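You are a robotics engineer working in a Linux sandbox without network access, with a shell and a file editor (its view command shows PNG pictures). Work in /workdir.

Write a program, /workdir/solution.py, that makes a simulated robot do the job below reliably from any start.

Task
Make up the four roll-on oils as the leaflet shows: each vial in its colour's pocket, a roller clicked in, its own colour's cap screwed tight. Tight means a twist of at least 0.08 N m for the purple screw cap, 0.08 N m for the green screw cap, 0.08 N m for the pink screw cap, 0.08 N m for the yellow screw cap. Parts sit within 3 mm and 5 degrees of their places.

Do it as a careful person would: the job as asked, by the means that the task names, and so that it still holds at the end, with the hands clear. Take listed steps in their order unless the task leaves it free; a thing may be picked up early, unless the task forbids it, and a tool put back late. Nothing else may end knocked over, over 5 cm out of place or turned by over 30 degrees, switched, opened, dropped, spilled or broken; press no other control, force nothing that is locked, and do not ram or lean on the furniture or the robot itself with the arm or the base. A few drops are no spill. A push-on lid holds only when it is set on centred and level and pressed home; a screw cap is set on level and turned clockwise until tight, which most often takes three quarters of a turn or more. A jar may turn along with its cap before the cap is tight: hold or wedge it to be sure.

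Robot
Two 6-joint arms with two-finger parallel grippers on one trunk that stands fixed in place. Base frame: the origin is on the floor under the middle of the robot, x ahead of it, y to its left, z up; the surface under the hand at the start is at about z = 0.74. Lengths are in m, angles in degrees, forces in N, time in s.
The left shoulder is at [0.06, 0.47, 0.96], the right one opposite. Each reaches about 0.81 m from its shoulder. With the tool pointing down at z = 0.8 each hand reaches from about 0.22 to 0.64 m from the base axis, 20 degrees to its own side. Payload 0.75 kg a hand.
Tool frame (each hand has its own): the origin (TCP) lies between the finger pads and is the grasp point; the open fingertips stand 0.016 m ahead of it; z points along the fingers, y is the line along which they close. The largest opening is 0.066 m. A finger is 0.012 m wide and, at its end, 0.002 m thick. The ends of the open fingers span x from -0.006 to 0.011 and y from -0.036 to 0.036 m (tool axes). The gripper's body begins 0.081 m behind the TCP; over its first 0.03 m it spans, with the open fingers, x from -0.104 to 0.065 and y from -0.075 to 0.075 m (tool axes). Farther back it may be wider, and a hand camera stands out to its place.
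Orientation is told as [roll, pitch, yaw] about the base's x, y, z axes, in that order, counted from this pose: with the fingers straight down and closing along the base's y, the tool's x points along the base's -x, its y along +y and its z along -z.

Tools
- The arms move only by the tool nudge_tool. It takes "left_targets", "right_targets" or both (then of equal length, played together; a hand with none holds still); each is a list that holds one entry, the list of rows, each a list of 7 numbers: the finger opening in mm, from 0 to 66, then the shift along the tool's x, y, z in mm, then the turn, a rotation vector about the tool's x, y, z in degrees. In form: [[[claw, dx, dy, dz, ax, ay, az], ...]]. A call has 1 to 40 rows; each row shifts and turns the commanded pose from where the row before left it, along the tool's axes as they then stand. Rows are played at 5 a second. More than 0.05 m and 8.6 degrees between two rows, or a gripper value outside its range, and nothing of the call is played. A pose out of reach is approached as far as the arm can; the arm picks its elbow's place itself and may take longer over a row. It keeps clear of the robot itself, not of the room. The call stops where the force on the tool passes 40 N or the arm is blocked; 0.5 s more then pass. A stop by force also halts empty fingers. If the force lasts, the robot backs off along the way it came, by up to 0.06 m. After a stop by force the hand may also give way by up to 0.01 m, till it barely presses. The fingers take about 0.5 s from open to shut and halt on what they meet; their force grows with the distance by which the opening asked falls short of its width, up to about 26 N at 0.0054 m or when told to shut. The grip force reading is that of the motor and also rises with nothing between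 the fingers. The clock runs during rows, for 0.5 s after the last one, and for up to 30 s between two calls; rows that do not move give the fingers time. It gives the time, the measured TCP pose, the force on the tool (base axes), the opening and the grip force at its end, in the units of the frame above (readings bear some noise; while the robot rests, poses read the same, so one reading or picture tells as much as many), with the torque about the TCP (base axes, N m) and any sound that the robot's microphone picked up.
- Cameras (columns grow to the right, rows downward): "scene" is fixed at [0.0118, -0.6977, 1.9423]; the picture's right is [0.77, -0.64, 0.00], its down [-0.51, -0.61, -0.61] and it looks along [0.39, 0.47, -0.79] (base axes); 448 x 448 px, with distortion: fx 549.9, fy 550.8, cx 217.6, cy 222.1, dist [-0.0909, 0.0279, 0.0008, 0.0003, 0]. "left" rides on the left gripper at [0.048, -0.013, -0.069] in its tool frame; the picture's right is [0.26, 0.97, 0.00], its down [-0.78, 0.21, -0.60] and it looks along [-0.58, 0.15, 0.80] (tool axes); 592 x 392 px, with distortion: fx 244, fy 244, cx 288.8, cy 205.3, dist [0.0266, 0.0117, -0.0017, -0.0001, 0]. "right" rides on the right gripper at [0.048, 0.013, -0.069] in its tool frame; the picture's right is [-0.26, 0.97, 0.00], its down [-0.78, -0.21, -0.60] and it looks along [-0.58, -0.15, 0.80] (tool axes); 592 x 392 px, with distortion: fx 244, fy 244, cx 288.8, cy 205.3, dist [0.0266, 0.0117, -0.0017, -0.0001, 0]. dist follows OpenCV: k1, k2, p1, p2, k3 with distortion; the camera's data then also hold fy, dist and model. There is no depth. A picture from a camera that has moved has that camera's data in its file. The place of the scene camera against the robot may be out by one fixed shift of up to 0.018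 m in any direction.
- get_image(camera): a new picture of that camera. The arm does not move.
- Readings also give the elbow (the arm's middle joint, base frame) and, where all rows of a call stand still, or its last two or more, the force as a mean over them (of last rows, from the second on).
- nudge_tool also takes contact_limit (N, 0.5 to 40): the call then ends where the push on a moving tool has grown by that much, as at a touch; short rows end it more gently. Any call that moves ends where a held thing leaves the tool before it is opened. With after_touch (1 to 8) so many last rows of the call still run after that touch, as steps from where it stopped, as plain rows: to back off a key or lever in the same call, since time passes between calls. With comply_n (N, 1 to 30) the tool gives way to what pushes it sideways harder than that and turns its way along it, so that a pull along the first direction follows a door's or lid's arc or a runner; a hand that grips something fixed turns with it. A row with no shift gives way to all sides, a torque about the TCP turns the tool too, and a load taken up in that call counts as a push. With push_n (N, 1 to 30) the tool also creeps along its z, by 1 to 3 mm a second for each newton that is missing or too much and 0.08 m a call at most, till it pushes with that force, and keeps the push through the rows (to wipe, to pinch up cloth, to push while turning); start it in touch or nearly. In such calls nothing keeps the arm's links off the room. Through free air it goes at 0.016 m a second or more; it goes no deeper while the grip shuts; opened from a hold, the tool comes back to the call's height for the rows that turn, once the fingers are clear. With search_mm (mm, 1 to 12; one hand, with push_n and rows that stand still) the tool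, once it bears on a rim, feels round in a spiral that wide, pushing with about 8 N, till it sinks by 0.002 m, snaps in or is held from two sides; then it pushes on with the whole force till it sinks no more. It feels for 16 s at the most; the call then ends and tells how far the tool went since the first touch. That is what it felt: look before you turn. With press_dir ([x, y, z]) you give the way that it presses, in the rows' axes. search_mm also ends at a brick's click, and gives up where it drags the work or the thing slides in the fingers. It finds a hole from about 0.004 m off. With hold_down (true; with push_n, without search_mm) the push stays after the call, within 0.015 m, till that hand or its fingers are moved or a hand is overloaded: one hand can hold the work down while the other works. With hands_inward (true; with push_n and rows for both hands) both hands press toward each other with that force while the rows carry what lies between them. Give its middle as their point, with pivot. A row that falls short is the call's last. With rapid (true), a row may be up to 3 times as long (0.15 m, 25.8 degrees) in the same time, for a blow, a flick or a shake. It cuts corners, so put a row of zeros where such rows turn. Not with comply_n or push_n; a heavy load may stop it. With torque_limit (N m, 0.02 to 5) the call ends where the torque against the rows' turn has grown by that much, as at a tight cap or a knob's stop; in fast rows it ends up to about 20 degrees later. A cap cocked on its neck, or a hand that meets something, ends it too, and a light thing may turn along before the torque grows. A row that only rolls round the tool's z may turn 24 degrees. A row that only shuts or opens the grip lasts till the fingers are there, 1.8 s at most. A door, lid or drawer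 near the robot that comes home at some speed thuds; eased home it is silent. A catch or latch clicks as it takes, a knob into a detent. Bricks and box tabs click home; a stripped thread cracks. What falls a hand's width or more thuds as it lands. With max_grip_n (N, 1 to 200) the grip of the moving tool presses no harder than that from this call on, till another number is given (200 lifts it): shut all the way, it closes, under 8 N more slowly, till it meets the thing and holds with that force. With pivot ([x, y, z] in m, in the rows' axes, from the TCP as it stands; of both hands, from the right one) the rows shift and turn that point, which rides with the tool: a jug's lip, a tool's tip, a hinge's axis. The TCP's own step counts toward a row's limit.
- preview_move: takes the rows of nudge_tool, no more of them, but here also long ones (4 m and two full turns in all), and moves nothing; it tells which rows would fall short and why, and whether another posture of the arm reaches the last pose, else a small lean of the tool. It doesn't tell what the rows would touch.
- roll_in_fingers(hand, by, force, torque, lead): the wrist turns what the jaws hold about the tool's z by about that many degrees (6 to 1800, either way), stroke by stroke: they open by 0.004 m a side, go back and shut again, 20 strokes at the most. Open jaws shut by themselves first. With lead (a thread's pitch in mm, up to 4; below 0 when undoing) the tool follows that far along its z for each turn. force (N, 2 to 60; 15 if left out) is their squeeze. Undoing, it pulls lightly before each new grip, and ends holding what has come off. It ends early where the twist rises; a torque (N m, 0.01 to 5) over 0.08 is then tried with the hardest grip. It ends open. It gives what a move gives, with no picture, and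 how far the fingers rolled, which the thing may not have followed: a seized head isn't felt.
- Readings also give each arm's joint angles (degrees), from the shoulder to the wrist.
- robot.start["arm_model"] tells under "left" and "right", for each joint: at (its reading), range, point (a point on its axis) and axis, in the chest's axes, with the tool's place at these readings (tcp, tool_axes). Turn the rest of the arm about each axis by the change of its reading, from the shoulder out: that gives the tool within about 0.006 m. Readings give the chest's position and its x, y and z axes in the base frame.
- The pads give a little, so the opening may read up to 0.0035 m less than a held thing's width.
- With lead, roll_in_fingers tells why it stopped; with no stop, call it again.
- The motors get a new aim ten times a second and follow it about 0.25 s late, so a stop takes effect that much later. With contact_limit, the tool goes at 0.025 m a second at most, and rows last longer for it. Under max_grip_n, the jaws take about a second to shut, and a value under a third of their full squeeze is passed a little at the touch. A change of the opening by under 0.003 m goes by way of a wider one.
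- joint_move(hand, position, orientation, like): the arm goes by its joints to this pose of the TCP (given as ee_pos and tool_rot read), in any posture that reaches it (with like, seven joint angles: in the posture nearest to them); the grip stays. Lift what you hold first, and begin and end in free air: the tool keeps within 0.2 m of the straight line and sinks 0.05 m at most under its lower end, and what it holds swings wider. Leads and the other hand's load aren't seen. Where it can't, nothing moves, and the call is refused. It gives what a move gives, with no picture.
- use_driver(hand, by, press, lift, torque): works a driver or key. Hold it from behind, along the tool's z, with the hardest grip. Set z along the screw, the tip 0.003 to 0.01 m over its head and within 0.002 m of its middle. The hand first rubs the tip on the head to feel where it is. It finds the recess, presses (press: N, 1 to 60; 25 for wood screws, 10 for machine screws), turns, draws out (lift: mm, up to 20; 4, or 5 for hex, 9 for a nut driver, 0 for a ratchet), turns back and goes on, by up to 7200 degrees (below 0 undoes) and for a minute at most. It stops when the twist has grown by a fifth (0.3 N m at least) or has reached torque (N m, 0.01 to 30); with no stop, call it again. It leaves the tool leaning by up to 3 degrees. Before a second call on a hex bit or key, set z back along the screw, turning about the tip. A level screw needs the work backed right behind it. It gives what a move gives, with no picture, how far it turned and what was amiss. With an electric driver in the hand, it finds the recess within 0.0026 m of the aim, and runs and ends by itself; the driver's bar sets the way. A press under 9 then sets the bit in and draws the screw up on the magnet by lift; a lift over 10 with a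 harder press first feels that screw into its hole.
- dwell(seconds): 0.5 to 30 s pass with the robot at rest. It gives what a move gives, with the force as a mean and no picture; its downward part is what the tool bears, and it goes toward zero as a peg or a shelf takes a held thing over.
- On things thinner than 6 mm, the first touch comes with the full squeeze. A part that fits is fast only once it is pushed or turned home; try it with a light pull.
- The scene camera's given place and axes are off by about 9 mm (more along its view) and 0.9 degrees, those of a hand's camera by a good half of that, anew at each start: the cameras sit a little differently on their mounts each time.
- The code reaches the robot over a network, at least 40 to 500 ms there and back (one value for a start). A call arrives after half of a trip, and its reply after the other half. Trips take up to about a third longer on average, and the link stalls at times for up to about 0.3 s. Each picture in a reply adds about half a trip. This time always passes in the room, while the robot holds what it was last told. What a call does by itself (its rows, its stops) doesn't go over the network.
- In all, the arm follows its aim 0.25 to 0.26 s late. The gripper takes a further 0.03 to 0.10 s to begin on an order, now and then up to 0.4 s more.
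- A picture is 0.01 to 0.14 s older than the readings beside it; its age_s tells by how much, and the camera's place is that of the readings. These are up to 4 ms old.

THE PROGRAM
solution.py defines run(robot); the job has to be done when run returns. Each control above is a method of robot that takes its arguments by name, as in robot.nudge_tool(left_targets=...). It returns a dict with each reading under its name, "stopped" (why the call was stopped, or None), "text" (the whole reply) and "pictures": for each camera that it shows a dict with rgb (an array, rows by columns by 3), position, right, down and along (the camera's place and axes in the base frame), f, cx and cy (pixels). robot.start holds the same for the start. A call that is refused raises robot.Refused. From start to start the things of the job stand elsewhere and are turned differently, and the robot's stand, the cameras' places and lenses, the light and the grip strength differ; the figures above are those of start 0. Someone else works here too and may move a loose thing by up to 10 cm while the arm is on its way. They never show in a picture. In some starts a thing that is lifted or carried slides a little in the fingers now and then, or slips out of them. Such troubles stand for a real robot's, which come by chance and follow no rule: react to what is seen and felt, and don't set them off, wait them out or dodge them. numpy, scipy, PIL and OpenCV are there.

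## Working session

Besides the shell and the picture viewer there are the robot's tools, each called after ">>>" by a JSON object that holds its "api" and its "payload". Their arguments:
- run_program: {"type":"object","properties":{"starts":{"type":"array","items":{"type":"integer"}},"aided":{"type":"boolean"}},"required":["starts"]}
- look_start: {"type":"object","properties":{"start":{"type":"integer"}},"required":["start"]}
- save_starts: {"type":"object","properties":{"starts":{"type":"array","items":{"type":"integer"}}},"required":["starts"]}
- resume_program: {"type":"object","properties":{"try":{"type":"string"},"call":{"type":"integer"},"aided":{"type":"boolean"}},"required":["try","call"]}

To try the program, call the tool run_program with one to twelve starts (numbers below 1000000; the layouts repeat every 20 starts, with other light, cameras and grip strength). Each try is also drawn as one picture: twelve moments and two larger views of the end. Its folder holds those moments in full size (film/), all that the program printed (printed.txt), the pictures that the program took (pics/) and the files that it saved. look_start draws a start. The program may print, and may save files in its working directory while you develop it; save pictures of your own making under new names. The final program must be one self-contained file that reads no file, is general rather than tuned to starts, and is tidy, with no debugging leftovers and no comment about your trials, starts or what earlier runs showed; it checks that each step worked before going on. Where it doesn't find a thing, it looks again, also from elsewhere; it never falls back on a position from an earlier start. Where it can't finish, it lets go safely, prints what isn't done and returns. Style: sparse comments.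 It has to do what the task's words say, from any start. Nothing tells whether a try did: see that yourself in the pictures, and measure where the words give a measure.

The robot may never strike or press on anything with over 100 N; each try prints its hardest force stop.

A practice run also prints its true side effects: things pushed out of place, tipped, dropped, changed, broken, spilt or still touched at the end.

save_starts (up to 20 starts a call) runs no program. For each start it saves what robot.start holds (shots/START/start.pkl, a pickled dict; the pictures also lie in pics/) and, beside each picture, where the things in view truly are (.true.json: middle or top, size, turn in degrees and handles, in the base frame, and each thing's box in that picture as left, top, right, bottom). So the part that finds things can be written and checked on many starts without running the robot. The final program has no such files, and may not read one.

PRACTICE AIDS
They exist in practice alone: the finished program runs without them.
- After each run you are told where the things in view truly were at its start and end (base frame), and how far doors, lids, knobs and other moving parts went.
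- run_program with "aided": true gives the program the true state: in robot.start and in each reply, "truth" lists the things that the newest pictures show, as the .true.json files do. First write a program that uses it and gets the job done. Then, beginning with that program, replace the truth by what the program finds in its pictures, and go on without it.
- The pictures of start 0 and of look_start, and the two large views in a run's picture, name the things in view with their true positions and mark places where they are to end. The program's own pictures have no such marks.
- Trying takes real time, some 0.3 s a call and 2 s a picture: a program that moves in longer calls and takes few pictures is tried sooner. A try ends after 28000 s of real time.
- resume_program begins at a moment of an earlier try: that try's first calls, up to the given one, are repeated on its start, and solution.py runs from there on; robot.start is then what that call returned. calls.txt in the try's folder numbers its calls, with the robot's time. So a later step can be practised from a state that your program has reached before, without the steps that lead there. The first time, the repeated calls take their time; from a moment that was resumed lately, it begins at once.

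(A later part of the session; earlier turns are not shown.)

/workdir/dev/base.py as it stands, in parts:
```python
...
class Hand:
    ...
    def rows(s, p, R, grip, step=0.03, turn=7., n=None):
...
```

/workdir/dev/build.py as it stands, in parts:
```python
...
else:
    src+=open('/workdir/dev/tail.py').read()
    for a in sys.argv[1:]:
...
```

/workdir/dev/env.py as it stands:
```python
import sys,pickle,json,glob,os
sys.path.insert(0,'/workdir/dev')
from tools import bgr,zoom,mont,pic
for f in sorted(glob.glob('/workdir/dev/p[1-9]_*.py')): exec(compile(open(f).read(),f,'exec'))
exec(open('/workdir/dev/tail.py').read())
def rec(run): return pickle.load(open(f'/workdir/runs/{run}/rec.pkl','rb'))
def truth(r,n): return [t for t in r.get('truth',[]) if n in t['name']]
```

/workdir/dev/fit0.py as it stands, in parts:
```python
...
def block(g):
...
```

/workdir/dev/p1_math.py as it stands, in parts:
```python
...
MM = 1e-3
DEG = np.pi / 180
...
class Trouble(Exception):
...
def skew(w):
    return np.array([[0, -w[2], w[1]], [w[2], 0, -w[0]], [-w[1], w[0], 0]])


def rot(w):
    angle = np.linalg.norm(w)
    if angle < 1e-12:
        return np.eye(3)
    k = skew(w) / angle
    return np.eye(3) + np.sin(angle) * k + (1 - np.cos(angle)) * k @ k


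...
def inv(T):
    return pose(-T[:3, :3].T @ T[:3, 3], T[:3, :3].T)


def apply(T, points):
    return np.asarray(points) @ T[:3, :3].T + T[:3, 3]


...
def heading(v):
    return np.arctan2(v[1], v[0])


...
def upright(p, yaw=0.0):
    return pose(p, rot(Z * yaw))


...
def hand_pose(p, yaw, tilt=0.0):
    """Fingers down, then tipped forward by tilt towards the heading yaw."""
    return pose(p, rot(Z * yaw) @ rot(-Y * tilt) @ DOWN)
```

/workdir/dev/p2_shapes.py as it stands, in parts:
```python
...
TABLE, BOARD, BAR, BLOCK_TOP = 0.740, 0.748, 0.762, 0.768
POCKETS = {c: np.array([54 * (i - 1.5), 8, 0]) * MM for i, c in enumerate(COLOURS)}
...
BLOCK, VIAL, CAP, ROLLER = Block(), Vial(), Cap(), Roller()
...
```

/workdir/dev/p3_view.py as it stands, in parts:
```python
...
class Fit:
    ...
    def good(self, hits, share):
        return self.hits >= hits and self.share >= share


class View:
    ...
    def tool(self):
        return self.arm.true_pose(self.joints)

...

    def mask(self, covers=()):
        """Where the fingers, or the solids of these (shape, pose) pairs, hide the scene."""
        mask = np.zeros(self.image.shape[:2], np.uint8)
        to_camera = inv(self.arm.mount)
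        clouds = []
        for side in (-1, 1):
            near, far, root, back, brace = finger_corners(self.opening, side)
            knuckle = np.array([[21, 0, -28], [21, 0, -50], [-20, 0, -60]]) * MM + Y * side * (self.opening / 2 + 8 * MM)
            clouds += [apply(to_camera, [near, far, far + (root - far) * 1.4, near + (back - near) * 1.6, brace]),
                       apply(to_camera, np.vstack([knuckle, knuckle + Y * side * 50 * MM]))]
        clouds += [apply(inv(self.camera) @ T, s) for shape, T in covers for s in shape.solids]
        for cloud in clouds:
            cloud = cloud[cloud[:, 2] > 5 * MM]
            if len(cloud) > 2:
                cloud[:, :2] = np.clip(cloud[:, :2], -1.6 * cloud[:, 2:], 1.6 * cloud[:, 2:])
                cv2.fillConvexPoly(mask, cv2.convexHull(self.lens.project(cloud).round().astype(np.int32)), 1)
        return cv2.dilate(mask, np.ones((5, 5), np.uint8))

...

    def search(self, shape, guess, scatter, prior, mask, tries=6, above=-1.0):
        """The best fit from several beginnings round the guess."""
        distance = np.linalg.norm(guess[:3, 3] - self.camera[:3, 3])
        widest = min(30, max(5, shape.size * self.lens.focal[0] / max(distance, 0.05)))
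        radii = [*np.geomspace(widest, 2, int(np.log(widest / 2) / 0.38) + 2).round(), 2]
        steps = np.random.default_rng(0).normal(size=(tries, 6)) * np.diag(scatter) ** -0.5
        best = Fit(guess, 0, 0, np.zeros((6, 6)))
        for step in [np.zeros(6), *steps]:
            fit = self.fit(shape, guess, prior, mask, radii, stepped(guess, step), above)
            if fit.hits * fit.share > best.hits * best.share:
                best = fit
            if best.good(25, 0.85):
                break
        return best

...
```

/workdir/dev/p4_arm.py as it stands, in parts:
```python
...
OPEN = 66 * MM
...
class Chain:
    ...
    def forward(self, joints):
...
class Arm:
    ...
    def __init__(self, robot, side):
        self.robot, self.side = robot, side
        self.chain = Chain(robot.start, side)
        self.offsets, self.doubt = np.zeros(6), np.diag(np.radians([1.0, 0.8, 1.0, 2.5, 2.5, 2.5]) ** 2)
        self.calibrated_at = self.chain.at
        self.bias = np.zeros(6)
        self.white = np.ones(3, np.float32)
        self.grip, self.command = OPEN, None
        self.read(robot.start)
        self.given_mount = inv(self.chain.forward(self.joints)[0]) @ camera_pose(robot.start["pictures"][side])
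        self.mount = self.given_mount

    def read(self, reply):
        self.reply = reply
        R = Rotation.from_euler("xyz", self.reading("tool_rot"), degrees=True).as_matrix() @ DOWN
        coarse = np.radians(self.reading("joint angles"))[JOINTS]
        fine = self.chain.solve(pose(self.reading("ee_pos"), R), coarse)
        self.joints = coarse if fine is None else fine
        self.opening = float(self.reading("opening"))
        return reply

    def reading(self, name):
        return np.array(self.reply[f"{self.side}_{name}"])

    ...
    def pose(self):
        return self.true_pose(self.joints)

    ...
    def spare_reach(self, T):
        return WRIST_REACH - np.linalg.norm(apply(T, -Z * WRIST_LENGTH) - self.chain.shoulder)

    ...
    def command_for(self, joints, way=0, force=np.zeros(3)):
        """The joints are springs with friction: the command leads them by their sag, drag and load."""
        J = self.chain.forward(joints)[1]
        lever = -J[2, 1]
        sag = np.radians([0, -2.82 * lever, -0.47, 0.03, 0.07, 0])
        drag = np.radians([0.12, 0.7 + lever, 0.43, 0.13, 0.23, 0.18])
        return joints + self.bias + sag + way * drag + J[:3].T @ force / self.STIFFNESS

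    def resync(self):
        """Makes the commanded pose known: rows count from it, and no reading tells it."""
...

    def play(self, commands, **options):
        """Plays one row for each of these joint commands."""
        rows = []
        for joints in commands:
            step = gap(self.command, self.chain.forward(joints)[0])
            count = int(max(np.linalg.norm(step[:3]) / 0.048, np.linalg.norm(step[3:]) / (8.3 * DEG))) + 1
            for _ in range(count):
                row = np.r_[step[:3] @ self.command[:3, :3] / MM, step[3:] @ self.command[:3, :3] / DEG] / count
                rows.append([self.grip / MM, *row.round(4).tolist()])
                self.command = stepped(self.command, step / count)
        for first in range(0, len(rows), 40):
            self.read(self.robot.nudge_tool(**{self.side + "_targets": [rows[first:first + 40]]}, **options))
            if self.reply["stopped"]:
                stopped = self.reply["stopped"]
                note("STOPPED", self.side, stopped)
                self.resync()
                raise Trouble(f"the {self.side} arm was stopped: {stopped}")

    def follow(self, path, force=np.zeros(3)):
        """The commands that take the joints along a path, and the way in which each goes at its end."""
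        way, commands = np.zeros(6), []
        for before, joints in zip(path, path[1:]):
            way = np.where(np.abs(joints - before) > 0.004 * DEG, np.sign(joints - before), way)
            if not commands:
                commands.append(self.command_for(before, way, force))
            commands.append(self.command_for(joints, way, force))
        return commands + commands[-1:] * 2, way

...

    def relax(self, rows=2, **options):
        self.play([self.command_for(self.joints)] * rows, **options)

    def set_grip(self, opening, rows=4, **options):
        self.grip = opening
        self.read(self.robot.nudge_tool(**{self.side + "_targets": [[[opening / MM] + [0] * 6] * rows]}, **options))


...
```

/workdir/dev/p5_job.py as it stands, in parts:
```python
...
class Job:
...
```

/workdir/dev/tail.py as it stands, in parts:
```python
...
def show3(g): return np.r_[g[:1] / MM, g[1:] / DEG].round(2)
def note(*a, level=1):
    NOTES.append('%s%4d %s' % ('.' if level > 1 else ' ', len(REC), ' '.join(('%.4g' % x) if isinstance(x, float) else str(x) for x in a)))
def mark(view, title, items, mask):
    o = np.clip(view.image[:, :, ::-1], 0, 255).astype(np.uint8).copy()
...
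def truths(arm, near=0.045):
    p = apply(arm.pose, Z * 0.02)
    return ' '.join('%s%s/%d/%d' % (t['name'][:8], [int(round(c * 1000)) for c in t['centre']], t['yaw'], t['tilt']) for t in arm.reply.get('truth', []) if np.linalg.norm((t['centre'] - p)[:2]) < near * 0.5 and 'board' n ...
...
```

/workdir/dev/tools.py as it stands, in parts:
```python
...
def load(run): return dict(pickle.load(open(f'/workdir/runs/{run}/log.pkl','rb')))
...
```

```bash
cd /workdir && grep -v '^\.' runs/026_start13/notes.txt | cut -c1-150 | head -90
```

```text
    7 start [ 0.1   0.4   2.6   0.15 -0.13  0.18] [-0.02 -0.19  0.87 -0.   -0.49  0.16] [-2.9 -3.1 -0.5]
    8 zero [ 0.2   0.5   3.7   0.23 -0.2   0.18] [-0.02 -0.22  1.15 -0.   -0.63  0.16] [-3.5 -4.2 -1.9]
    9 zero [ 0.2   0.6   3.9   0.23 -0.2   0.18] [-0.02 -0.33  1.4  -0.   -0.77  0.16] [-2.9 -3.6 -1.8]
   10 zero [ 0.2   0.6   4.    0.23 -0.2   0.18] [-0.02 -0.35  1.46 -0.   -0.81  0.16] [-3.5 -3.  -2.2]
   11 zero [ 0.3   0.7   4.1   0.23 -0.2   0.18] [-0.02 -0.5   1.77 -0.   -0.97  0.16] [-2.9 -3.5 -0.5]
   12 zero [ 0.3   0.7   4.2   0.3  -0.26  0.18] [-0.02 -0.2   1.22 -0.   -0.61  0.16] [-2.2 -2.9 -2. ]
   13 zero [ 0.2   0.8   4.4   0.3  -0.26  0.18] [-0.04 -0.25  1.35 -0.   -0.7   0.14] [-1.7 -2.4 -0.5]
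   14 twist [  0.2    0.7    4.2    0.33  -0.25 -19.52] [-0.05 -0.11  1.04  0.04 -0.52  0.44] [1.4 1.7 1.3]
   15 twist [ -0.     0.5    4.2    0.19  -0.13 -39.22] [-0.05 -0.46  1.72  0.05 -1.04  0.74] [-3.2 -3.7 -1.4]
   16 twist [  0.1   -0.    -5.9   -0.37   0.1  -59.52] [ 0.01 -0.12 -0.92 -0.02  0.68  0.49] [ 4.7  5.  -0.7]
   17 twist [  0.3   -0.2   -7.    -0.45   0.04 -79.52] [ 0.04 -0.09 -1.19 -0.03  0.87  0.52] [ 3.4  3.2 -0.6]
   18 twist [ -0.    -0.7   -9.6   -0.7    0.1  -60.32] [ 0.03  0.02 -1.9   0.04  1.22 -0.28] [5.4 5.5 1.4]
   19 twist [  0.3   -0.6    1.6    0.     0.   -40.52] [ 0.06 -0.07  0.45 -0.   -0.38 -0.46] [-2.9 -3.6 -1.6]
   20 twist [  0.9    0.3    0.4    0.2   -0.09 -20.52] [ 0.06 -0.1   0.28 -0.02  0.05 -0.47] [2.1 1.2 1.7]
   21 twist [-0.   -0.7  -1.5  -0.15  0.13 -0.82] [ 0.05  0.11 -0.5  -0.    0.19 -0.77] [-2.3 -3.  -1.3]
   22 twist [  0.2   -0.5   -1.1   -0.06   0.08 -19.82] [ 0.06  0.11 -0.43 -0.03  0.23  0.23] [3.2 4.1 1.5]
   23 twist [ -0.    -0.5   -2.    -0.19   0.13 -39.52] [ 0.05  0.02 -0.43 -0.05  0.19  0.52] [1.4 0.3 0.2]
   24 twist [  0.4    0.5    2.9    0.23  -0.03 -59.62] [ 0.   -0.41  1.37 -0.01 -0.74  0.38] [ 2.5  2.3 -0.2]
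   25 twist [ -0.5   -0.3   -1.    -0.23   0.07 -79.52] [ 0.    0.01 -0.21 -0.06 -0.01  0.47] [-3.3 -3.2 -1.8]
   26 twist [ -0.4   -0.3   -4.6   -0.36   0.1  -60.42] [-0.    0.11 -1.12 -0.03  0.64 -0.43] [3.9 4.7 1.7]
   27 twist [ -0.4   -0.3   -4.4   -0.33   0.17 -40.42] [ 0.    0.09 -1.04 -0.04  0.59 -0.42] [-0.1  0.9 -0.4]
   28 twist [ -0.3   -0.2   -4.1   -0.19   0.24 -20.52] [ 0.03  0.15 -1.09 -0.11  0.66 -0.51] [-1.5 -1.5 -1.9]
   29 twist [-0.    0.2   0.9   0.14  0.01 -0.42] [ 0.02  0.01  0.16 -0.1  -0.07 -0.42] [-1.9 -1.2 -1.4]
   30 twist [  0.2   -0.     8.7    0.61  -0.28 -19.42] [ 0.04  0.22  1.27 -0.09 -0.82  0.61] [-4.2 -4.4 -0.9]
   31 twist [  0.1   -0.1    0.3    0.14  -0.04 -39.52] [ 0.02  0.34 -0.61 -0.01  0.41  0.5 ] [3.5 4.8 1.5]
   32 twist [ -0.    -0.    -3.3   -0.13   0.06 -59.62] [ 0.01  0.14 -0.92 -0.04  0.64  0.39] [3.9 3.2 1.7]
   33 twist [ -0.3   -0.5    2.9    0.     0.   -79.42] [ 0.01 -0.04  0.64  0.   -0.6   0.59] [-1.  -0.4  0.8]
   34 twist [ -0.    -0.    -4.2   -0.27   0.13 -60.42] [ 0.03 -0.08 -0.66 -0.08  0.47 -0.41] [2.6 3.4 1.2]
   35 twist [ -0.4   -0.8    0.1   -0.19   0.13 -40.52] [ 0.04  0.07 -0.12 -0.05 -0.17 -0.49] [-2.7 -3.6 -2.4]
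   36 twist [ -0.    -0.5   -6.1   -0.33   0.25 -20.72] [ 0.05  0.11 -1.41 -0.05  0.88 -0.68] [5.2 5.1 0.5]
   37 twist [-0.1  -0.2  -2.9  -0.15  0.13 -0.52] [ 0.01  0.08 -0.73 -0.    0.44 -0.51] [3.7 3.4 0.7]
   38 twist [ -0.1   -0.2   -5.2   -0.19   0.23 -19.52] [ 0.04  0.2  -1.4  -0.1   0.92  0.5 ] [-0.5 -2.3 -0.5]
   39 twist [ -0.4   -0.6    0.8   -0.05   0.09 -39.42] [ 0.03  0.22 -0.28 -0.06 -0.02  0.6 ] [-2.9 -3.8 -1.5]
   40 twist [ -0.3   -0.6    1.3   -0.03   0.1  -59.52] [ 0.05  0.16 -0.06 -0.09 -0.15  0.51] [-1.2 -1.1 -1.3]
   41 twist [ -0.2   -0.5    1.6   -0.    -0.   -79.32] [ 0.02  0.14  0.05  0.   -0.18  0.7 ] [-1.3 -1.6  0.6]
   42 twist [ -0.1   -0.5    1.6   -0.     0.   -60.42] [ 0.03  0.08  0.15  0.   -0.23 -0.39] [ 0.2  1.3 -0.1]
   43 twist [ -0.    -0.3   -4.2   -0.19   0.13 -40.62] [ 0.04  0.23 -1.27 -0.06  0.82 -0.59] [-0.4  0.6 -0.8]
   44 twist [ -0.     0.1    4.     0.35  -0.11 -20.42] [ 0.02  0.24  0.31 -0.08 -0.2  -0.41] [2.2 2.2 1.1]
   45 twist [-0.1  -0.3   3.8   0.15 -0.13 -0.62] [ 0.01  0.14  0.46  0.   -0.41 -0.61] [-2.2 -2.2 -1.3]
   46 twist [  0.3   -0.2   -0.2    0.     0.   -19.42] [ 0.04 -0.   -0.03  0.    0.04  0.62] [3.8 3.1 1.7]
   47 twist [  0.2   -0.2   -0.5    0.    -0.   -39.62] [ 0.03  0.1  -0.29  0.    0.19  0.41] [2.2 2.2 0.9]
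   48 twist [  0.1   -0.1   -0.5   -0.     0.   -59.32] [ 0.01  0.09 -0.27  0.    0.18  0.69] [ 2.4  3.2 -0.2]
   49 twist [ -0.    -0.1   -0.6   -0.02   0.11 -79.52] [ 0.04  0.1  -0.32 -0.1   0.2   0.5 ] [2.4 3.1 0.8]
   50 twist [ -0.3   -0.4   -1.8   -0.13   0.07 -60.72] [ 0.02  0.3  -0.94 -0.04  0.5  -0.71] [3.7 3.2 1.1]
   51 twist [ -0.6   -0.5   -0.9   -0.1    0.18 -40.42] [ 0.03  0.33 -0.82 -0.13  0.34 -0.41] [-1.9 -2.  -1. ]
   52 twist [  0.1    0.2    0.8    0.14  -0.02 -20.52] [ 0.01  0.05  0.05 -0.06  0.02 -0.52] [2.9 3.9 1.5]
   53 twist [-0.    0.1   5.3   0.37 -0.19 -0.42] [ 0.03  0.15  0.75 -0.1  -0.5  -0.41] [-2.8 -3.6 -1.3]
   54 updown [-1.    0.3  12.8   0.15 -0.13  0.18] [-0.1   0.52 -0.48 -0.    0.16  0.08] [-0.1  0.8  0.7]
   55 updown [ 0.2   0.1  -1.5  -0.14 -0.01 -0.12] [-0.03 -0.2   0.09  0.1   0.01 -0.13] [2.9 3.2 1.1]
   56 updown [ 0.8   0.1  14.5   0.23 -0.34 -0.22] [ 0.02 -2.11  5.13  0.11 -2.62 -0.17] [-0.5  0.4  0.4]
   57 updown [-0.1   0.7   3.7   0.37 -0.19  0.08] [-0.02  0.12  0.5  -0.1  -0.21  0.04] [-3.5 -4.9 -1.5]
   58 updown [ 0.7   0.2  11.    0.15 -0.13 -0.02] [ 0.04 -0.42  1.03 -0.   -0.41  0.02] [0.9 0.6 0.2]
   59 updown [-0.2   0.4  -1.3  -0.14 -0.01  0.08] [-0.08 -0.2   0.14  0.1  -0.04  0.02] [-2.  -3.1 -0.9]
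   60 updown [-0.3   0.1  19.4   0.74 -0.52 -0.02] [ 0.01  0.74  0.4  -0.1  -0.24 -0.04] [-1.5 -1.2 -0.5]
   61 updown [ 0.5   0.3  10.2   0.61 -0.67 -0.02] [-0.02  0.26  1.49  0.1  -0.85 -0.01] [-4.  -5.  -0.7]
   62 updown [-0.3  -0.1  15.    0.37 -0.19 -0.02] [ 0.02  0.31  0.39 -0.1  -0.29 -0.03] [-1.2 -0.9 -0.9]
   63 updown [-0.    0.4  -7.6  -0.23  0.2   0.18] [-0.03  0.1  -1.66  0.    1.27  0.15] [4.8 5.1 1.2]
   64 updown [ 0.7  -1.   -4.5  -1.05  0.92 -0.12] [ 0.12 -0.96 -0.99  0.    0.55 -0.  ] [3.2 2.8 0.5]
   65 updown [-0.   -0.3   4.2   0.37 -0.19 -0.02] [ 0.05  0.58 -0.31 -0.1   0.13  0.01] [-3.7 -3.7 -1.5]
   66 updown [-0.7  -0.3  -3.3  -0.9   0.79  0.08] [-0.03  0.12 -2.88  0.    1.56  0.05] [ 0.9  0.3 -1.1]
   67 updown [-0.1  -0.6  -7.4  -0.45  0.4  -0.12] [ 0.03 -0.1  -1.26 -0.    0.75 -0.09] [4.7 6.5 1.7]
   68 updown [-0.5  -0.6   3.2  -0.54  0.6   0.28] [ 0.04 -0.14 -1.08 -0.1   0.42  0.29] [-0.6 -0.6 -1.1]
   69 updown [-0.1  -0.8   4.2   0.3  -0.26 -0.02] [ 0.05  0.92 -0.97 -0.    0.45  0.03] [-3.1 -3.9 -2. ]
   70 updown [ 0.33  0.12 20.21  0.7  -0.62  0.04] [ 0.02 -0.86  3.76  0.   -1.96  0.06] [-0.5 -1.6  1. ]
   71 updown [ 0.5   0.2  -7.6  -0.24  0.34 -0.02] [ 0.06 -0.29 -0.91 -0.1   0.8   0.02] [4.  5.5 1. ]
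   72 updown [ 0.1  -0.4  -5.1  -1.05  0.92 -0.02] [ 0.03 -0.81 -1.41  0.    0.81  0.01] [ 3.2  2.9 -0.7]
   73 updown [ 0.3  -0.5   4.9   0.31 -0.4  -0.02] [ 0.02  0.7  -0.41  0.1   0.21  0.02] [-2.6 -4.1 -0.6]
   74 resync [-0.   -0.2   5.7   0.38 -0.33 -0.02] [-0.01 -0.16  0.47 -0.1  -0.31 -0.03] [ 0.4  1.3 -0.7]
   76 after [ -0.2   -0.   -10.6   -0.67   0.45   0.08] [-0.05 -0.47 -1.16  0.1   0.82  0.05] [4.3 6.6 0.8]
   77 resync [ 0.5   0.4  -6.8  -0.43  0.11  0.08] [-0.01 -0.06  0.86  0.1  -0.4   0.01] [2.5 2.8 1.4]
   79 after [-0.4  -0.2  -1.6  -0.08  0.07 -0.02] [-0.02  0.3  -0.9  -0.    0.5  -0.04] [-1.5 -1.3 -2. ]
   80 resync [-0.5  -0.4  -0.    0.07  0.08 -0.02] [ 0.04  0.19 -0.05 -0.1  -0.04  0.02] [2.2 2.7 1. ]
   82 after [-1.6   0.1  -7.   -0.37  0.19  0.08] [-0.16  0.67 -2.66  0.1   1.59 -0.06] [-0.1 -0.7 -0.7]
   83 resync [-2.   -0.   -9.   -0.45  0.39  0.08] [ 0.01 -0.01 -0.36 -0.1   0.18 -0.01] [2.3 3.4 1.1]
   85 after [-0.7   0.9   3.    0.14  0.01 -0.02] [-0.08 -0.44  1.44 -0.1  -0.9  -0.12] [-3.4 -4.1 -1.1]
   86 resync [-1.2   0.6   6.6   0.22 -0.06 -0.02] [-0.02  0.06  0.59  0.   -0.55 -0.02] [-3.4 -3.7 -0.5]
   88 after [-0.4  -0.5  -2.7  -0.08  0.21  0.08] [ 0.04  0.37 -1.25 -0.1   0.68  0.1 ] [-0.4 -0.7 -0.4]
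   89 resync [-0.   -0.   -3.1  -0.08  0.07  0.08] [-0.04 -0.16  0.23  0.1   0.03 -0.02] [3.4 3.2 0.6]
   91 after [-0.1  -0.1   0.1   0.14  0.01  0.08] [ 0.03  0.37 -0.7  -0.1   0.43  0.09] [-2.9 -3.9 -0.8]
   94 start [ 0.7   0.3   0.9   0.14 -0.14 -0.11] [ 0.03  0.03  0.12  0.    0.05 -0.08] [0.8 1.1 0.7]
   95 zero [ 0.7   0.4   0.9   0.14 -0.14 -0.11] [ 0.03  0.02  0.15  0.    0.04 -0.09] [ 1.2  1.2 -0.6]
   96 zero [ 0.7   0.4   0.9   0.14 -0.14 -0.11] [ 0.03  0.02  0.15  0.    0.04 -0.09] [0.4 1.2 0.2]
   97 zero [ 0.6   0.4   1.    0.14 -0.14 -0.11] [ 0.02  0.03  0.14  0.    0.03 -0.1 ] [1.2 0.  0.1]
   98 zero [ 0.6   0.4   1.    0.14 -0.14 -0.11] [ 0.02  0.03  0.14  0.    0.03 -0.1 ] [0.  1.3 0.3]
   99 zero [ 0.6   0.5   1.    0.14 -0.14 -0.11] [ 0.01  0.02  0.16  0.    0.02 -0.1 ] [1.2 0.3 0. ]
  100 zero [ 0.5   0.5   1.    0.14 -0.14 -0.11] [ 0.    0.03  0.14  0.    0.03 -0.11] [0.7 0.2 0.3]
  101 twist [  0.4    0.5    1.1    0.2   -0.1  -19.31] [ 0.    0.07  0.1  -0.03  0.05  0.69] [ 0.5  0.5 -0.1]
  102 twist [  0.4    0.3    1.1    0.14  -0.05 -39.21] [ 0.01  0.04  0.15 -0.01 -0.05  0.8 ] [ 0.7 -0.3 -0.2]
  103 twist [  0.3    0.1    1.1    0.2    0.06 -59.31] [ 0.06  0.11  0.04 -0.1   0.03  0.76] [-2.4 -0.4 -0.8]
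  104 twist [  0.3    0.2    1.3    0.1    0.12 -79.41] [ 0.06  0.03  0.2  -0.12 -0.15  0.66] [-0.9 -0.2  0.3]
```

```bash
cd /workdir && grep -v '^\.' runs/026_start13/notes.txt | cut -c1-150 | sed -n 91,170p
```

```text
  105 twist [  0.4    0.2    1.3    0.2    0.06 -60.31] [ 0.06  0.08  0.11 -0.1  -0.02 -0.24] [ 0.1  0.5 -0.4]
  106 twist [  0.4    0.2    1.4    0.23  -0.   -40.31] [ 0.05  0.11  0.09 -0.09  0.01 -0.25] [-0.6 -1.3  0.1]
  107 twist [  0.7    0.4    1.5    0.22   0.04 -20.41] [ 0.09  0.01  0.28 -0.15 -0.12 -0.3 ] [ 0.2  0.  -0.4]
  108 twist [ 0.7   0.4   1.5   0.21 -0.07 -0.51] [ 0.07  0.04  0.23 -0.1  -0.07 -0.43] [1.  0.6 0.2]
  109 twist [  0.7   -0.     1.6    0.06  -0.08 -19.61] [ 0.05  0.02  0.28  0.03 -0.2   0.43] [-0.3 -2.  -0.9]
  110 twist [  0.4    0.1    1.7    0.09   0.04 -39.41] [ 0.06  0.03  0.28 -0.08 -0.25  0.66] [-1.1 -0.8 -1.5]
  111 twist [  0.4    0.1    1.8    0.1    0.03 -59.51] [ 0.05  0.05  0.26 -0.05 -0.23  0.54] [0.  0.2 0.3]
  112 twist [  0.2    0.3    1.9    0.11   0.01 -79.71] [-0.    0.06  0.26 -0.02 -0.23  0.29] [0.3 0.6 0. ]
  113 twist [  0.2    0.4    2.     0.1    0.03 -60.41] [ 0.    0.04  0.32 -0.05 -0.27 -0.4 ] [0.2 0.1 0.1]
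  114 twist [  0.2    0.4    2.     0.14  -0.05 -40.61] [-0.01  0.08  0.25 -0.01 -0.19 -0.62] [ 0.6  0.8 -1.4]
  115 twist [  0.2    0.5    2.     0.14  -0.02 -20.51] [-0.    0.06  0.29 -0.06 -0.22 -0.5 ] [-0.6  0.6 -0.7]
  116 twist [ 0.2   0.5   2.    0.07 -0.07 -0.61] [-0.02  0.04  0.33  0.   -0.26 -0.64] [ 0.9 -0.3 -1. ]
  117 twist [  0.2    0.6    2.3    0.14  -0.02 -19.21] [-0.01  0.05  0.36 -0.06 -0.28  0.79] [-0.7 -1.2 -0.9]
  118 twist [  0.2    0.7    2.4    0.23  -0.   -39.31] [-0.    0.1   0.31 -0.09 -0.2   0.7 ] [0.5 0.7 0.8]
  119 twist [  0.2    0.7    2.4    0.2    0.06 -59.51] [ 0.    0.07  0.34 -0.1  -0.24  0.5 ] [ 0.  -0.3  0.1]
  120 twist [  0.1    0.7    2.5    0.11   0.01 -79.41] [-0.04  0.04  0.42 -0.02 -0.36  0.55] [-0.2 -0.8 -0.5]
  121 twist [  0.2    0.8    2.5    0.23  -0.04 -60.41] [-0.04  0.1   0.32 -0.01 -0.2  -0.46] [ 2.   0.7 -0.3]
  122 twist [  0.2    0.7    2.4    0.14  -0.05 -40.51] [-0.04  0.05  0.38 -0.01 -0.29 -0.55] [2.4 1.4 1.2]
  123 twist [  0.3    0.5    2.4    0.12  -0.16 -20.31] [-0.04  0.1   0.3   0.07 -0.21 -0.37] [1.4 1.4 1. ]
  124 twist [ 0.3   0.5   2.3   0.14 -0.14 -0.41] [-0.02  0.11  0.27  0.   -0.18 -0.43] [-0.8 -0.7  0.3]
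  125 twist [  0.3    0.5    2.4    0.2   -0.1  -19.41] [-0.    0.13  0.26 -0.03 -0.16  0.59] [-1.1 -1.4 -0.2]
  126 twist [  0.4    0.6    2.6    0.14  -0.05 -39.51] [-0.01  0.04  0.43 -0.01 -0.34  0.48] [-1.9 -2.  -2.8]
  127 twist [  0.4    0.6    2.7    0.23  -0.04 -59.31] [-0.01  0.11  0.35 -0.02 -0.23  0.68] [ 1.2 -0.2  0.6]
  128 twist [  0.3    0.7    2.6    0.22   0.02 -79.21] [-0.02  0.08  0.37 -0.04 -0.25  0.77] [2.6 1.4 1.2]
  129 twist [  0.5    0.8    2.3    0.33  -0.02 -60.31] [ 0.    0.11  0.26 -0.06 -0.06 -0.3 ] [2.3 1.9 1. ]
  130 twist [  0.5    0.7    2.3    0.27  -0.1  -40.31] [-0.01  0.11  0.27 -0.02 -0.09 -0.32] [-0.1 -0.4  0.6]
  131 twist [  0.5    0.8    2.4    0.28  -0.05 -20.51] [ 0.02  0.08  0.34 -0.12 -0.16 -0.47] [0.8 0.2 0. ]
  132 twist [ 0.5   0.8   2.4   0.28 -0.14 -0.61] [ 0.02  0.11  0.28 -0.1  -0.09 -0.58] [0.9 0.  0.8]
  133 twist [  0.5    0.7    2.4    0.26  -0.18 -19.41] [-0.02  0.14  0.24  0.01 -0.06  0.57] [1.2 2.  1.2]
  134 twist [  0.3    0.7    2.3    0.23  -0.   -39.41] [ 0.01  0.08  0.32 -0.09 -0.19  0.61] [1.7 1.7 0.6]
  135 twist [  0.3    0.6    2.2    0.23  -0.04 -59.41] [-0.02  0.11  0.25 -0.02 -0.14  0.57] [-1.3 -0.3 -1.2]
  136 twist [  0.4    0.6    2.3    0.22   0.02 -79.61] [-0.    0.08  0.32 -0.04 -0.2   0.39] [-0.8 -0.6  0.4]
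  137 twist [  0.4    0.6    2.4    0.33  -0.02 -60.41] [ 0.01  0.16  0.2  -0.06 -0.05 -0.39] [1.2 0.3 0.4]
  138 twist [  0.4    0.7    2.4    0.27  -0.1  -40.31] [-0.01  0.13  0.26 -0.02 -0.1  -0.32] [-0.2 -0.1 -0.1]
  139 twist [  0.4    0.6    2.4    0.28  -0.05 -20.21] [ 0.03  0.12  0.26 -0.12 -0.13 -0.16] [1.4 1.5 0.8]
  140 twist [ 0.4   0.5   2.3   0.28 -0.14 -0.61] [ 0.03  0.17  0.17 -0.1  -0.04 -0.57] [1.6 1.7 1. ]
  141 updown [-0.2   0.1  10.1   0.14  0.   -0.11] [ 0.02  0.09 -0.13 -0.1   0.14 -0.08] [2.  2.  1.1]
  142 updown [ 0.5  -0.   -0.9  -0.07  0.07 -0.01] [ 0.04 -0.18  0.12  0.   -0.04  0.03] [2.  1.6 0.4]
  143 updown [ 0.4   0.7   9.8  -0.07  0.07  0.09] [-0.02 -0.25  0.37  0.   -0.22  0.06] [2.9 2.4 2.3]
  144 updown [-0.4  -0.1   1.    0.07  0.07 -0.11] [ 0.02  0.11  0.01 -0.1  -0.12 -0.08] [ 0.  -0.8 -0.5]
  145 updown [-0.1   0.3  10.    0.14  0.    0.19] [ 0.01  0.04 -0.07 -0.1   0.13  0.21] [1.6 1.6 0.1]
  146 updown [ 0.1  -0.9  -0.1   0.   -0.14 -0.01] [ 0.04  0.19 -0.34  0.1   0.24  0.01] [-0.4 -1.2 -1.4]
  147 updown [-0.2   0.6   8.9  -0.07 -0.07  0.09] [-0.11 -0.09 -0.06  0.1   0.15 -0.03] [2.5 3.4 1. ]
  148 updown [-0.5   0.3  -0.6  -0.    0.14  0.09] [-0.03 -0.07 -0.01 -0.1  -0.03  0.08] [ 0.7  0.8 -0.1]
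  149 updown [ 2.1  -0.5  10.1   0.07 -0.07 -0.01] [ 0.22 -0.16  0.29 -0.   -0.02  0.2 ] [1.7 1.3 0.4]
  150 updown [-0.4  -0.2   0.1   0.   -0.14  0.19] [-0.06  0.17 -0.26  0.1   0.19  0.11] [-0.1 -0.8 -0.6]
  151 updown [ 0.1   0.4   9.4  -0.07 -0.07 -0.01] [-0.07 -0.09  0.04  0.1   0.05 -0.09] [2.4 1.4 0.6]
  152 updown [-0.8  -0.5   0.5  -0.    0.14 -0.11] [ 0.01  0.14 -0.13 -0.1  -0.11 -0.08] [-2.2 -2.2 -0.6]
  153 updown [-0.1  -0.4   9.6  -0.14  0.14 -0.01] [ 0.02 -0.09  0.06  0.   -0.18  0.01] [ 0.3  0.4 -0.3]
  154 updown [ 0.4  -0.3  -0.3  -0.14 -0.   -0.01] [ 0.02 -0.1   0.1   0.1  -0.11 -0.01] [ 0.2 -0.5 -0.2]
  155 updown [ 0.7   0.4   9.5  -0.14 -0.    0.29] [-0.01 -0.26  0.33  0.1  -0.17  0.26] [3.  3.  1.3]
  156 updown [ 0.1  -1.   -0.6  -0.14 -0.    0.09] [ 0.05  0.04 -0.19  0.1   0.04  0.12] [-1.4 -1.2 -0.4]
  157 updown [-0.2  -0.    9.2  -0.07 -0.07  0.19] [-0.06  0.01 -0.17  0.1   0.16  0.11] [2.2 2.7 1. ]
  158 updown [-0.1  -0.9   0.9  -0.    0.14 -0.11] [ 0.11  0.11 -0.01 -0.1  -0.2   0.01] [-1.9 -1.3 -1.1]
  159 updown [ 0.9  -0.1  10.3   0.07  0.07 -0.11] [ 0.12 -0.11  0.24 -0.1  -0.13  0.02] [2.6 3.  0.7]
  160 updown [-0.2  -0.1   0.4   0.07 -0.07 -0.01] [-0.01  0.13 -0.14  0.    0.11 -0.02] [ 0.2  0.  -0.6]
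  161 resync [-0.4  -0.3   0.5  -0.07 -0.07 -0.01] [-0.04 -0.01  0.04  0.1  -0.13 -0.06] [-1.2 -2.3 -0.8]
  163 after [-1.1  -0.6   0.7  -0.07  0.21 -0.11] [-0.    0.13 -0.08 -0.1  -0.25 -0.1 ] [-0.8  0.1 -1.5]
  164 resync [-0.9  -0.6   0.7  -0.07  0.07 -0.11] [-0.02  0.04 -0.07  0.1   0.13 -0.04] [ 0.3 -1.4 -1.1]
  166 after [-0.7  -0.6   0.2  -0.    0.14  0.09] [ 0.03  0.13 -0.17 -0.1  -0.06  0.13] [-1.7 -1.3  0.4]
  167 resync [-0.6  -0.5   0.4  -0.    0.14  0.09] [ 0.   -0.02  0.08  0.   -0.05  0.  ] [-0.8 -1.4 -1.4]
  169 after [-0.4   1.1   0.7   0.07 -0.07  0.09] [-0.12 -0.01  0.15  0.   -0.04 -0.04] [ 0.2 -0.6 -0.9]
  170 resync [-0.7   0.9   0.8   0.    0.    0.09] [-0.01  0.    0.01 -0.   -0.12 -0.01] [-0.5 -0.9 -1.3]
  172 after [ 0.1   0.1   0.8   0.07 -0.21  0.09] [-0.04  0.15 -0.09  0.1   0.14  0.03] [-1.  -0.6 -1.8]
  173 resync [-0.1  -0.2   0.9   0.   -0.14  0.09] [ 0.01  0.    0.01  0.   -0.12  0.01] [-0.9  0.3 -1. ]
  175 after [1.7  0.5  0.2  0.   0.   0.09] [ 0.1  -0.32  0.57  0.   -0.25  0.19] [2.8 2.9 0.2]
  176 resync [ 1.9   0.8   0.1   0.07 -0.07  0.09] [-0.01 -0.   -0.01 -0.    0.12 -0.01] [0.6 1.8 0. ]
  178 after [ 0.8  -0.7   1.2   0.07 -0.07 -0.01] [ 0.12  0.1   0.06 -0.   -0.07  0.11] [-1.  -1.8 -0.3]
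```

```bash
cd /workdir && cat > dev/f3.py <<'EOF'
from env import *
st=pickle.load(open('/workdir/shots/0/start.pkl','rb'))
class Rb: start=st
job=Job(Rb())
print(job.right.chain.points, job.right.chain.tool, np.degrees(job.right.chain.limits))
def spares(b,tilt):
    L=[];R=[]
    for c,p in POCKETS.items():
        p=apply(b,p)
        L.append(job.left.spare_reach(hand_pose(p+Z*0.06,heading(b[:3,1]),tilt)))
        R.append(job.right.spare_reach(hand_pose(p+Z*0.09,0)))
    return np.array(L),np.array(R)
for tilt in (25,35,45):
  for yaw in (-90,-110,-130,-150,-165,-180,-195,-210):
    best=None
    for y in np.arange(-0.2,0.05,0.005):
        b=upright([0,y,BLOCK_TOP],yaw*DEG); b[0,3]=0.215-apply(b,BLOCK.solids[0])[:,0].min()
        L,R=spares(b,tilt*DEG)
        s=min(L.min(),R.min())
        if best is None or s>best[0]: best=(s,b[:2,3],L,R)
    print(tilt,yaw,round(best[0],3),best[1]*1000,best[2]*1000,best[3]*1000)
for q4 in (20,30,40,50,60,70,80):
    q=np.radians([0,30,q4,0,60,0]); T=job.right.chain.forward(q)[0]; print(q4,job.right.spare_reach(T))
EOF
cd dev && python3 f3.py; python3 - <<'EOF'
import json,glob
for s in range(20):
    t=json.load(open(glob.glob(f'/workdir/shots/{s}/pics/*scene.true.json')[0]))
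    t=t if isinstance(t,list) else t.get('things',t)
    for x in t:
        if 'block' in x['name']: print(s,{k:v for k,v in x.items() if k in('centre','yaw','middle','turn')})
EOF
```

```text
[[ 0.06 -0.47  0.91]
 [ 0.06 -0.47  0.96]
 [ 0.15 -0.43  1.25]
 [ 0.33 -0.35  1.24]
 [ 0.42 -0.32  1.23]
 [ 0.42 -0.32  1.13]] [[-1.   -0.   -0.01  0.42]
 [-0.    1.   -0.   -0.32]
 [ 0.01 -0.   -1.    1.03]
 [ 0.    0.    0.    1.  ]] [[-175.  175.]
 [-104.   70.]
 [   2.  178.]
 [-175.  175.]
 [-105.  126.]
 [-175.  175.]]
25 -90 0.015 [251. -15.] [172.28 120.41  68.1   15.49] [ 15.    64.5  113.04 160.28]
25 -110 0.019 [287.14 -40.  ] [145.52 105.53  63.06  18.66] [ 19.07  71.7  124.02 175.91]
25 -130 0.026 [314.57 -65.  ] [101.64  81.02  55.76  26.48] [ 28.75  81.54 134.05 186.17]
25 -150 0.041 [329.99 -80.  ] [56.6  57.87 53.72 44.29] [ 40.66  89.86 137.97 184.62]
25 -165 0.039 [332.5 -65. ] [42.27 60.   72.72 80.07] [ 39.26  81.89 122.18 159.5 ]
25 -180 0.037 [327. -40.] [ 37.07  69.04  97.18 120.83] [ 39.45  71.56  99.85 123.63]
25 -195 0.028 [332.5  -5. ] [ 31.35  75.21 116.98 156.08] [28.1  47.15 61.4  70.45]
25 -210 0.025 [329.99  20.  ] [ 24.54  75.33 125.4  174.5 ] [30.81 34.91 33.81 27.56]
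35 -90 0.017 [251. -20.] [176.24 123.36  70.25  16.97] [ 19.62  69.04 117.47 164.57]
35 -110 0.026 [287.14 -50.  ] [158.2  116.09  71.79  25.82] [ 27.78  80.32 132.52 184.25]
35 -130 0.037 [314.57 -80.  ] [118.19  95.64  68.5   37.43] [ 40.92  93.75 146.31 198.47]
35 -150 0.056 [ 329.99 -100.  ] [71.38 71.65 66.38 55.73] [ 55.79 105.4  153.99 201.16]
35 -165 0.054 [332.5 -85. ] [55.55 73.19 85.7  92.68] [ 54.16  97.49 138.55 176.66]
35 -180 0.05 [327. -55.] [ 50.08  82.86 111.81 136.21] [ 50.76  83.58 112.57 137.01]
35 -195 0.038 [332.5 -20. ] [ 37.88  82.7  125.59 165.96] [39.56 59.41 74.4  84.09]
35 -210 0.031 [329.99  15.  ] [ 30.94  82.62 133.78 184.2 ] [34.72 39.09 38.23 32.17]
45 -90 0.02 [251. -20.] [181.89 128.37  74.74  21.05] [ 19.62  69.04 117.47 164.57]
45 -110 0.032 [287.14 -55.  ] [171.43 127.59  81.8   34.55] [ 32.13  84.62 136.75 188.4 ]
45 -130 0.049 [314.57 -90.  ] [134.9  110.71  81.96  49.37] [ 48.95 101.81 154.38 206.57]
45 -150 0.067 [ 329.99 -115.  ] [86.33 85.82 79.61 67.92] [ 66.92 116.84 165.78 213.35]
45 -165 0.065 [ 332.5 -105. ] [ 65.18  82.61  94.79 101.33] [ 68.71 112.77 154.62 193.56]
45 -180 0.06 [327. -70.] [ 59.88  93.29 122.88 147.88] [ 61.88  95.43 125.16 150.29]
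45 -195 0.045 [332.5 -30. ] [ 45.36  91.13 135.1  176.72] [47.1  67.5  83.   93.13]
45 -210 0.035 [329.99  10.  ] [ 34.96  87.32 139.3  190.75] [38.62 43.26 42.64 36.77]
20 -0.008933223432149973
30 -0.002613002148027399
40 0.008254930973540353
50 0.023587836855526678
60 0.043268980289395076
70 0.06714851407450384
80 0.09504461251817387
0 {'centre': [0.577, -0.021, 0.754], 'yaw': -112.0}
1 {'centre': [0.589, -0.055, 0.754], 'yaw': -64.0}
2 {'centre': [0.548, -0.01, 0.754], 'yaw': -68.0}
3 {'centre': [0.585, -0.022, 0.754], 'yaw': -86.0}
4 {'centre': [0.615, -0.093, 0.754], 'yaw': -89.0}
5 {'centre': [0.544, -0.045, 0.754], 'yaw': -67.0}
6 {'centre': [0.601, -0.034, 0.754], 'yaw': -95.0}
7 {'centre': [0.598, -0.066, 0.754], 'yaw': -88.0}
8 {'centre': [0.572, -0.056, 0.754], 'yaw': -82.0}
9 {'centre': [0.553, -0.09, 0.754], 'yaw': -80.0}
10 {'centre': [0.543, -0.093, 0.754], 'yaw': -100.0}
11 {'centre': [0.596, -0.031, 0.754], 'yaw': -78.0}
12 {'centre': [0.559, -0.044, 0.754], 'yaw': -107.0}
13 {'centre': [0.562, -0.074, 0.754], 'yaw': -84.0}
14 {'centre': [0.598, -0.068, 0.754], 'yaw': -113.0}
15 {'centre': [0.557, -0.039, 0.754], 'yaw': -93.0}
16 {'centre': [0.59, -0.123, 0.754], 'yaw': -87.0}
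17 {'centre': [0.546, -0.06, 0.754], 'yaw': -87.0}
18 {'centre': [0.575, -0.081, 0.754], 'yaw': -90.0}
19 {'centre': [0.614, -0.112, 0.754], 'yaw': -106.0}
```

```bash
cd /workdir && cp dev/p5_job.py dev/old_p5.txt && python3 - <<'EOF'
import re
p='dev/p3_view.py'; s=open(p).read()
s=s.replace('''    def search(self, shape, guess, scatter, prior, mask, tries=6, above=-1.0):''','''    def search(self, shape, guess, scatter, prior, mask, tries=6, above=-1.0, enough=0.85):''')
s=s.replace('''size=(tries, 6)) * np.diag(scatter) ** -0.5''','''size=(tries, 6)) @ np.linalg.cholesky(np.linalg.inv(scatter)).T''')
s=s.replace('''            if best.good(25, 0.85):''','''            if best.good(25, enough):''')
s=s.replace('''    def mask(self, covers=()):''','''    def in_hand(self, held, shifts, turns):
        """Standard deviations along and about the tool's axes (mm, degrees) as information on a held thing's pose."""
        R = self.tool[:3, :3]
        A = np.block([[R, -R @ skew(held[:3, 3])], [np.zeros((3, 3)), R]]) * np.r_[np.array(shifts) * MM, np.radians(turns)]
        return np.linalg.inv(A @ A.T)

    def mask(self, covers=()):''')
open(p,'w').write(s)
p='dev/p4_arm.py'; s=open(p).read()
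s=s.replace('''        self.grip, self.command = OPEN, None
''','''        self.grip, self.command, self.sounds = OPEN, None, ""
''')
s=s.replace('''        self.opening = float(self.reading("opening"))
''','''        self.opening = float(self.reading("opening"))
        self.sounds += str(reply.get("heard") or "")
''')
s=s[:s.index('    def set_grip')]+'''    def set_grip(self, opening, rows=4):
        self.grip = opening
        self.nudge([[opening / MM] + [0] * 6] * rows)

    def twist(self, angle):
        """Turns the last joint alone and gives the torque against it."""
        self.nudge([[self.grip / MM, 0, 0, 0, 0, 0, angle / DEG / 2]] * 2)
        self.command = self.command @ pose(R=rot(Z * angle))
        return -self.reading("torque") @ self.pose[:3, 2]
'''
a=s.index('        for first in range(0, len(rows), 40):'); b=s.index('    def follow(')
s=s[:a]+'''        for first in range(0, len(rows), 40):
            self.nudge(rows[first:first + 40])

'''+s[b:]
s=s.replace('''    def play(self, commands, **options):''','''    def nudge(self, rows):
        stopped = self.read(self.robot.nudge_tool(**{self.side + "_targets": [rows]}))["stopped"]
        note("sound", self.reply.get("heard"), truths(self), level=1 if self.reply.get("heard") else 9)
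        if stopped:
            note("STOPPED", self.side, stopped, truths(self))
            self.resync()
            raise Trouble(f"the {self.side} arm was stopped: {stopped}")

    def play(self, commands):''')
s=s.replace('''    def relax(self, rows=2, **options):
        self.play([self.command_for(self.joints)] * rows, **options)''','''    def relax(self, rows=2):
        self.play([self.command_for(self.joints)] * rows)''')
open(p,'w').write(s)
p='dev/tail.py'; s=open(p).read()
s=s.replace('''def note(*a, level=1):
''','''def note(*a, level=1):
    if level > 5: return
''')
open(p,'w').write(s)
EOF
python3 - <<'EOF'
import pickle
st,R=pickle.load(open('/workdir/runs/018_start13/rec.pkl','rb'))
print(R[10][2].keys()); print(R[10][2]['truth'][:3])
for n,kw,r in R:
    if n=='get_image': print(r.keys(), r['text'][:600]); break
EOF
cat runs/018_start13/calls.txt | tail -5; ls -la runs/018_start13 | head -20
```

```text
dict_keys(['stopped', 'text', 'taken', 'truth', 'pictures'])
[{'name': 'slate filling block', 'centre': [0.359, -0.066, 0.754], 'size': [0.224, 0.072, 0.028], 'yaw': -155.0, 'tilt': 0, 'foot_top_z': [0.74, 0.768]}, {'name': 'lavender oil vial', 'centre': [0.435, -0.038, 0.788], 'size': [0.024, 0.024, 0.072], 'yaw': -155.0, 'tilt': 0, 'foot_top_z': [0.752, 0.824]}, {'name': 'mint oil vial', 'centre': [0.387, -0.061, 0.788], 'size': [0.024, 0.024, 0.072], 'yaw': -155.0, 'tilt': 0, 'foot_top_z': [0.752, 0.824]}]
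dict_keys(['stopped', 'text', 'taken', 'truth', 'pictures']) taken
248 452.9 s nudge_tool
249 454.5 s nudge_tool
250 456.9 s nudge_tool
251 457.0 s get_image
252 458.8 s nudge_tool
total 36620
drwxr-xr-x  4 agent agent     4096 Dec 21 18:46 .
drwxr-xr-x 38 agent agent     4096 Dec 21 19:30 ..
-rw-r--r--  1 agent agent     5547 Jan  1  1970 calls.txt
drwxr-xr-x  2 agent agent     4096 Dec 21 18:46 film
-rw-r--r--  1 agent agent  1259885 Jan  1  1970 film.png
-rw-r--r--  1 agent agent  7083341 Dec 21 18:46 marks.pkl
-rw-r--r--  1 agent agent    20171 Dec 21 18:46 notes.txt
drwxr-xr-x  2 agent agent     4096 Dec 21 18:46 pics
-rw-r--r--  1 agent agent        0 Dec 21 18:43 printed.txt
-rw-r--r--  1 agent agent 29019765 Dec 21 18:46 rec.pkl
-rw-r--r--  1 agent agent    68571 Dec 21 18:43 solution.py
-rw-r--r--  1 agent agent    12422 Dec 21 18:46 states.pkl
```

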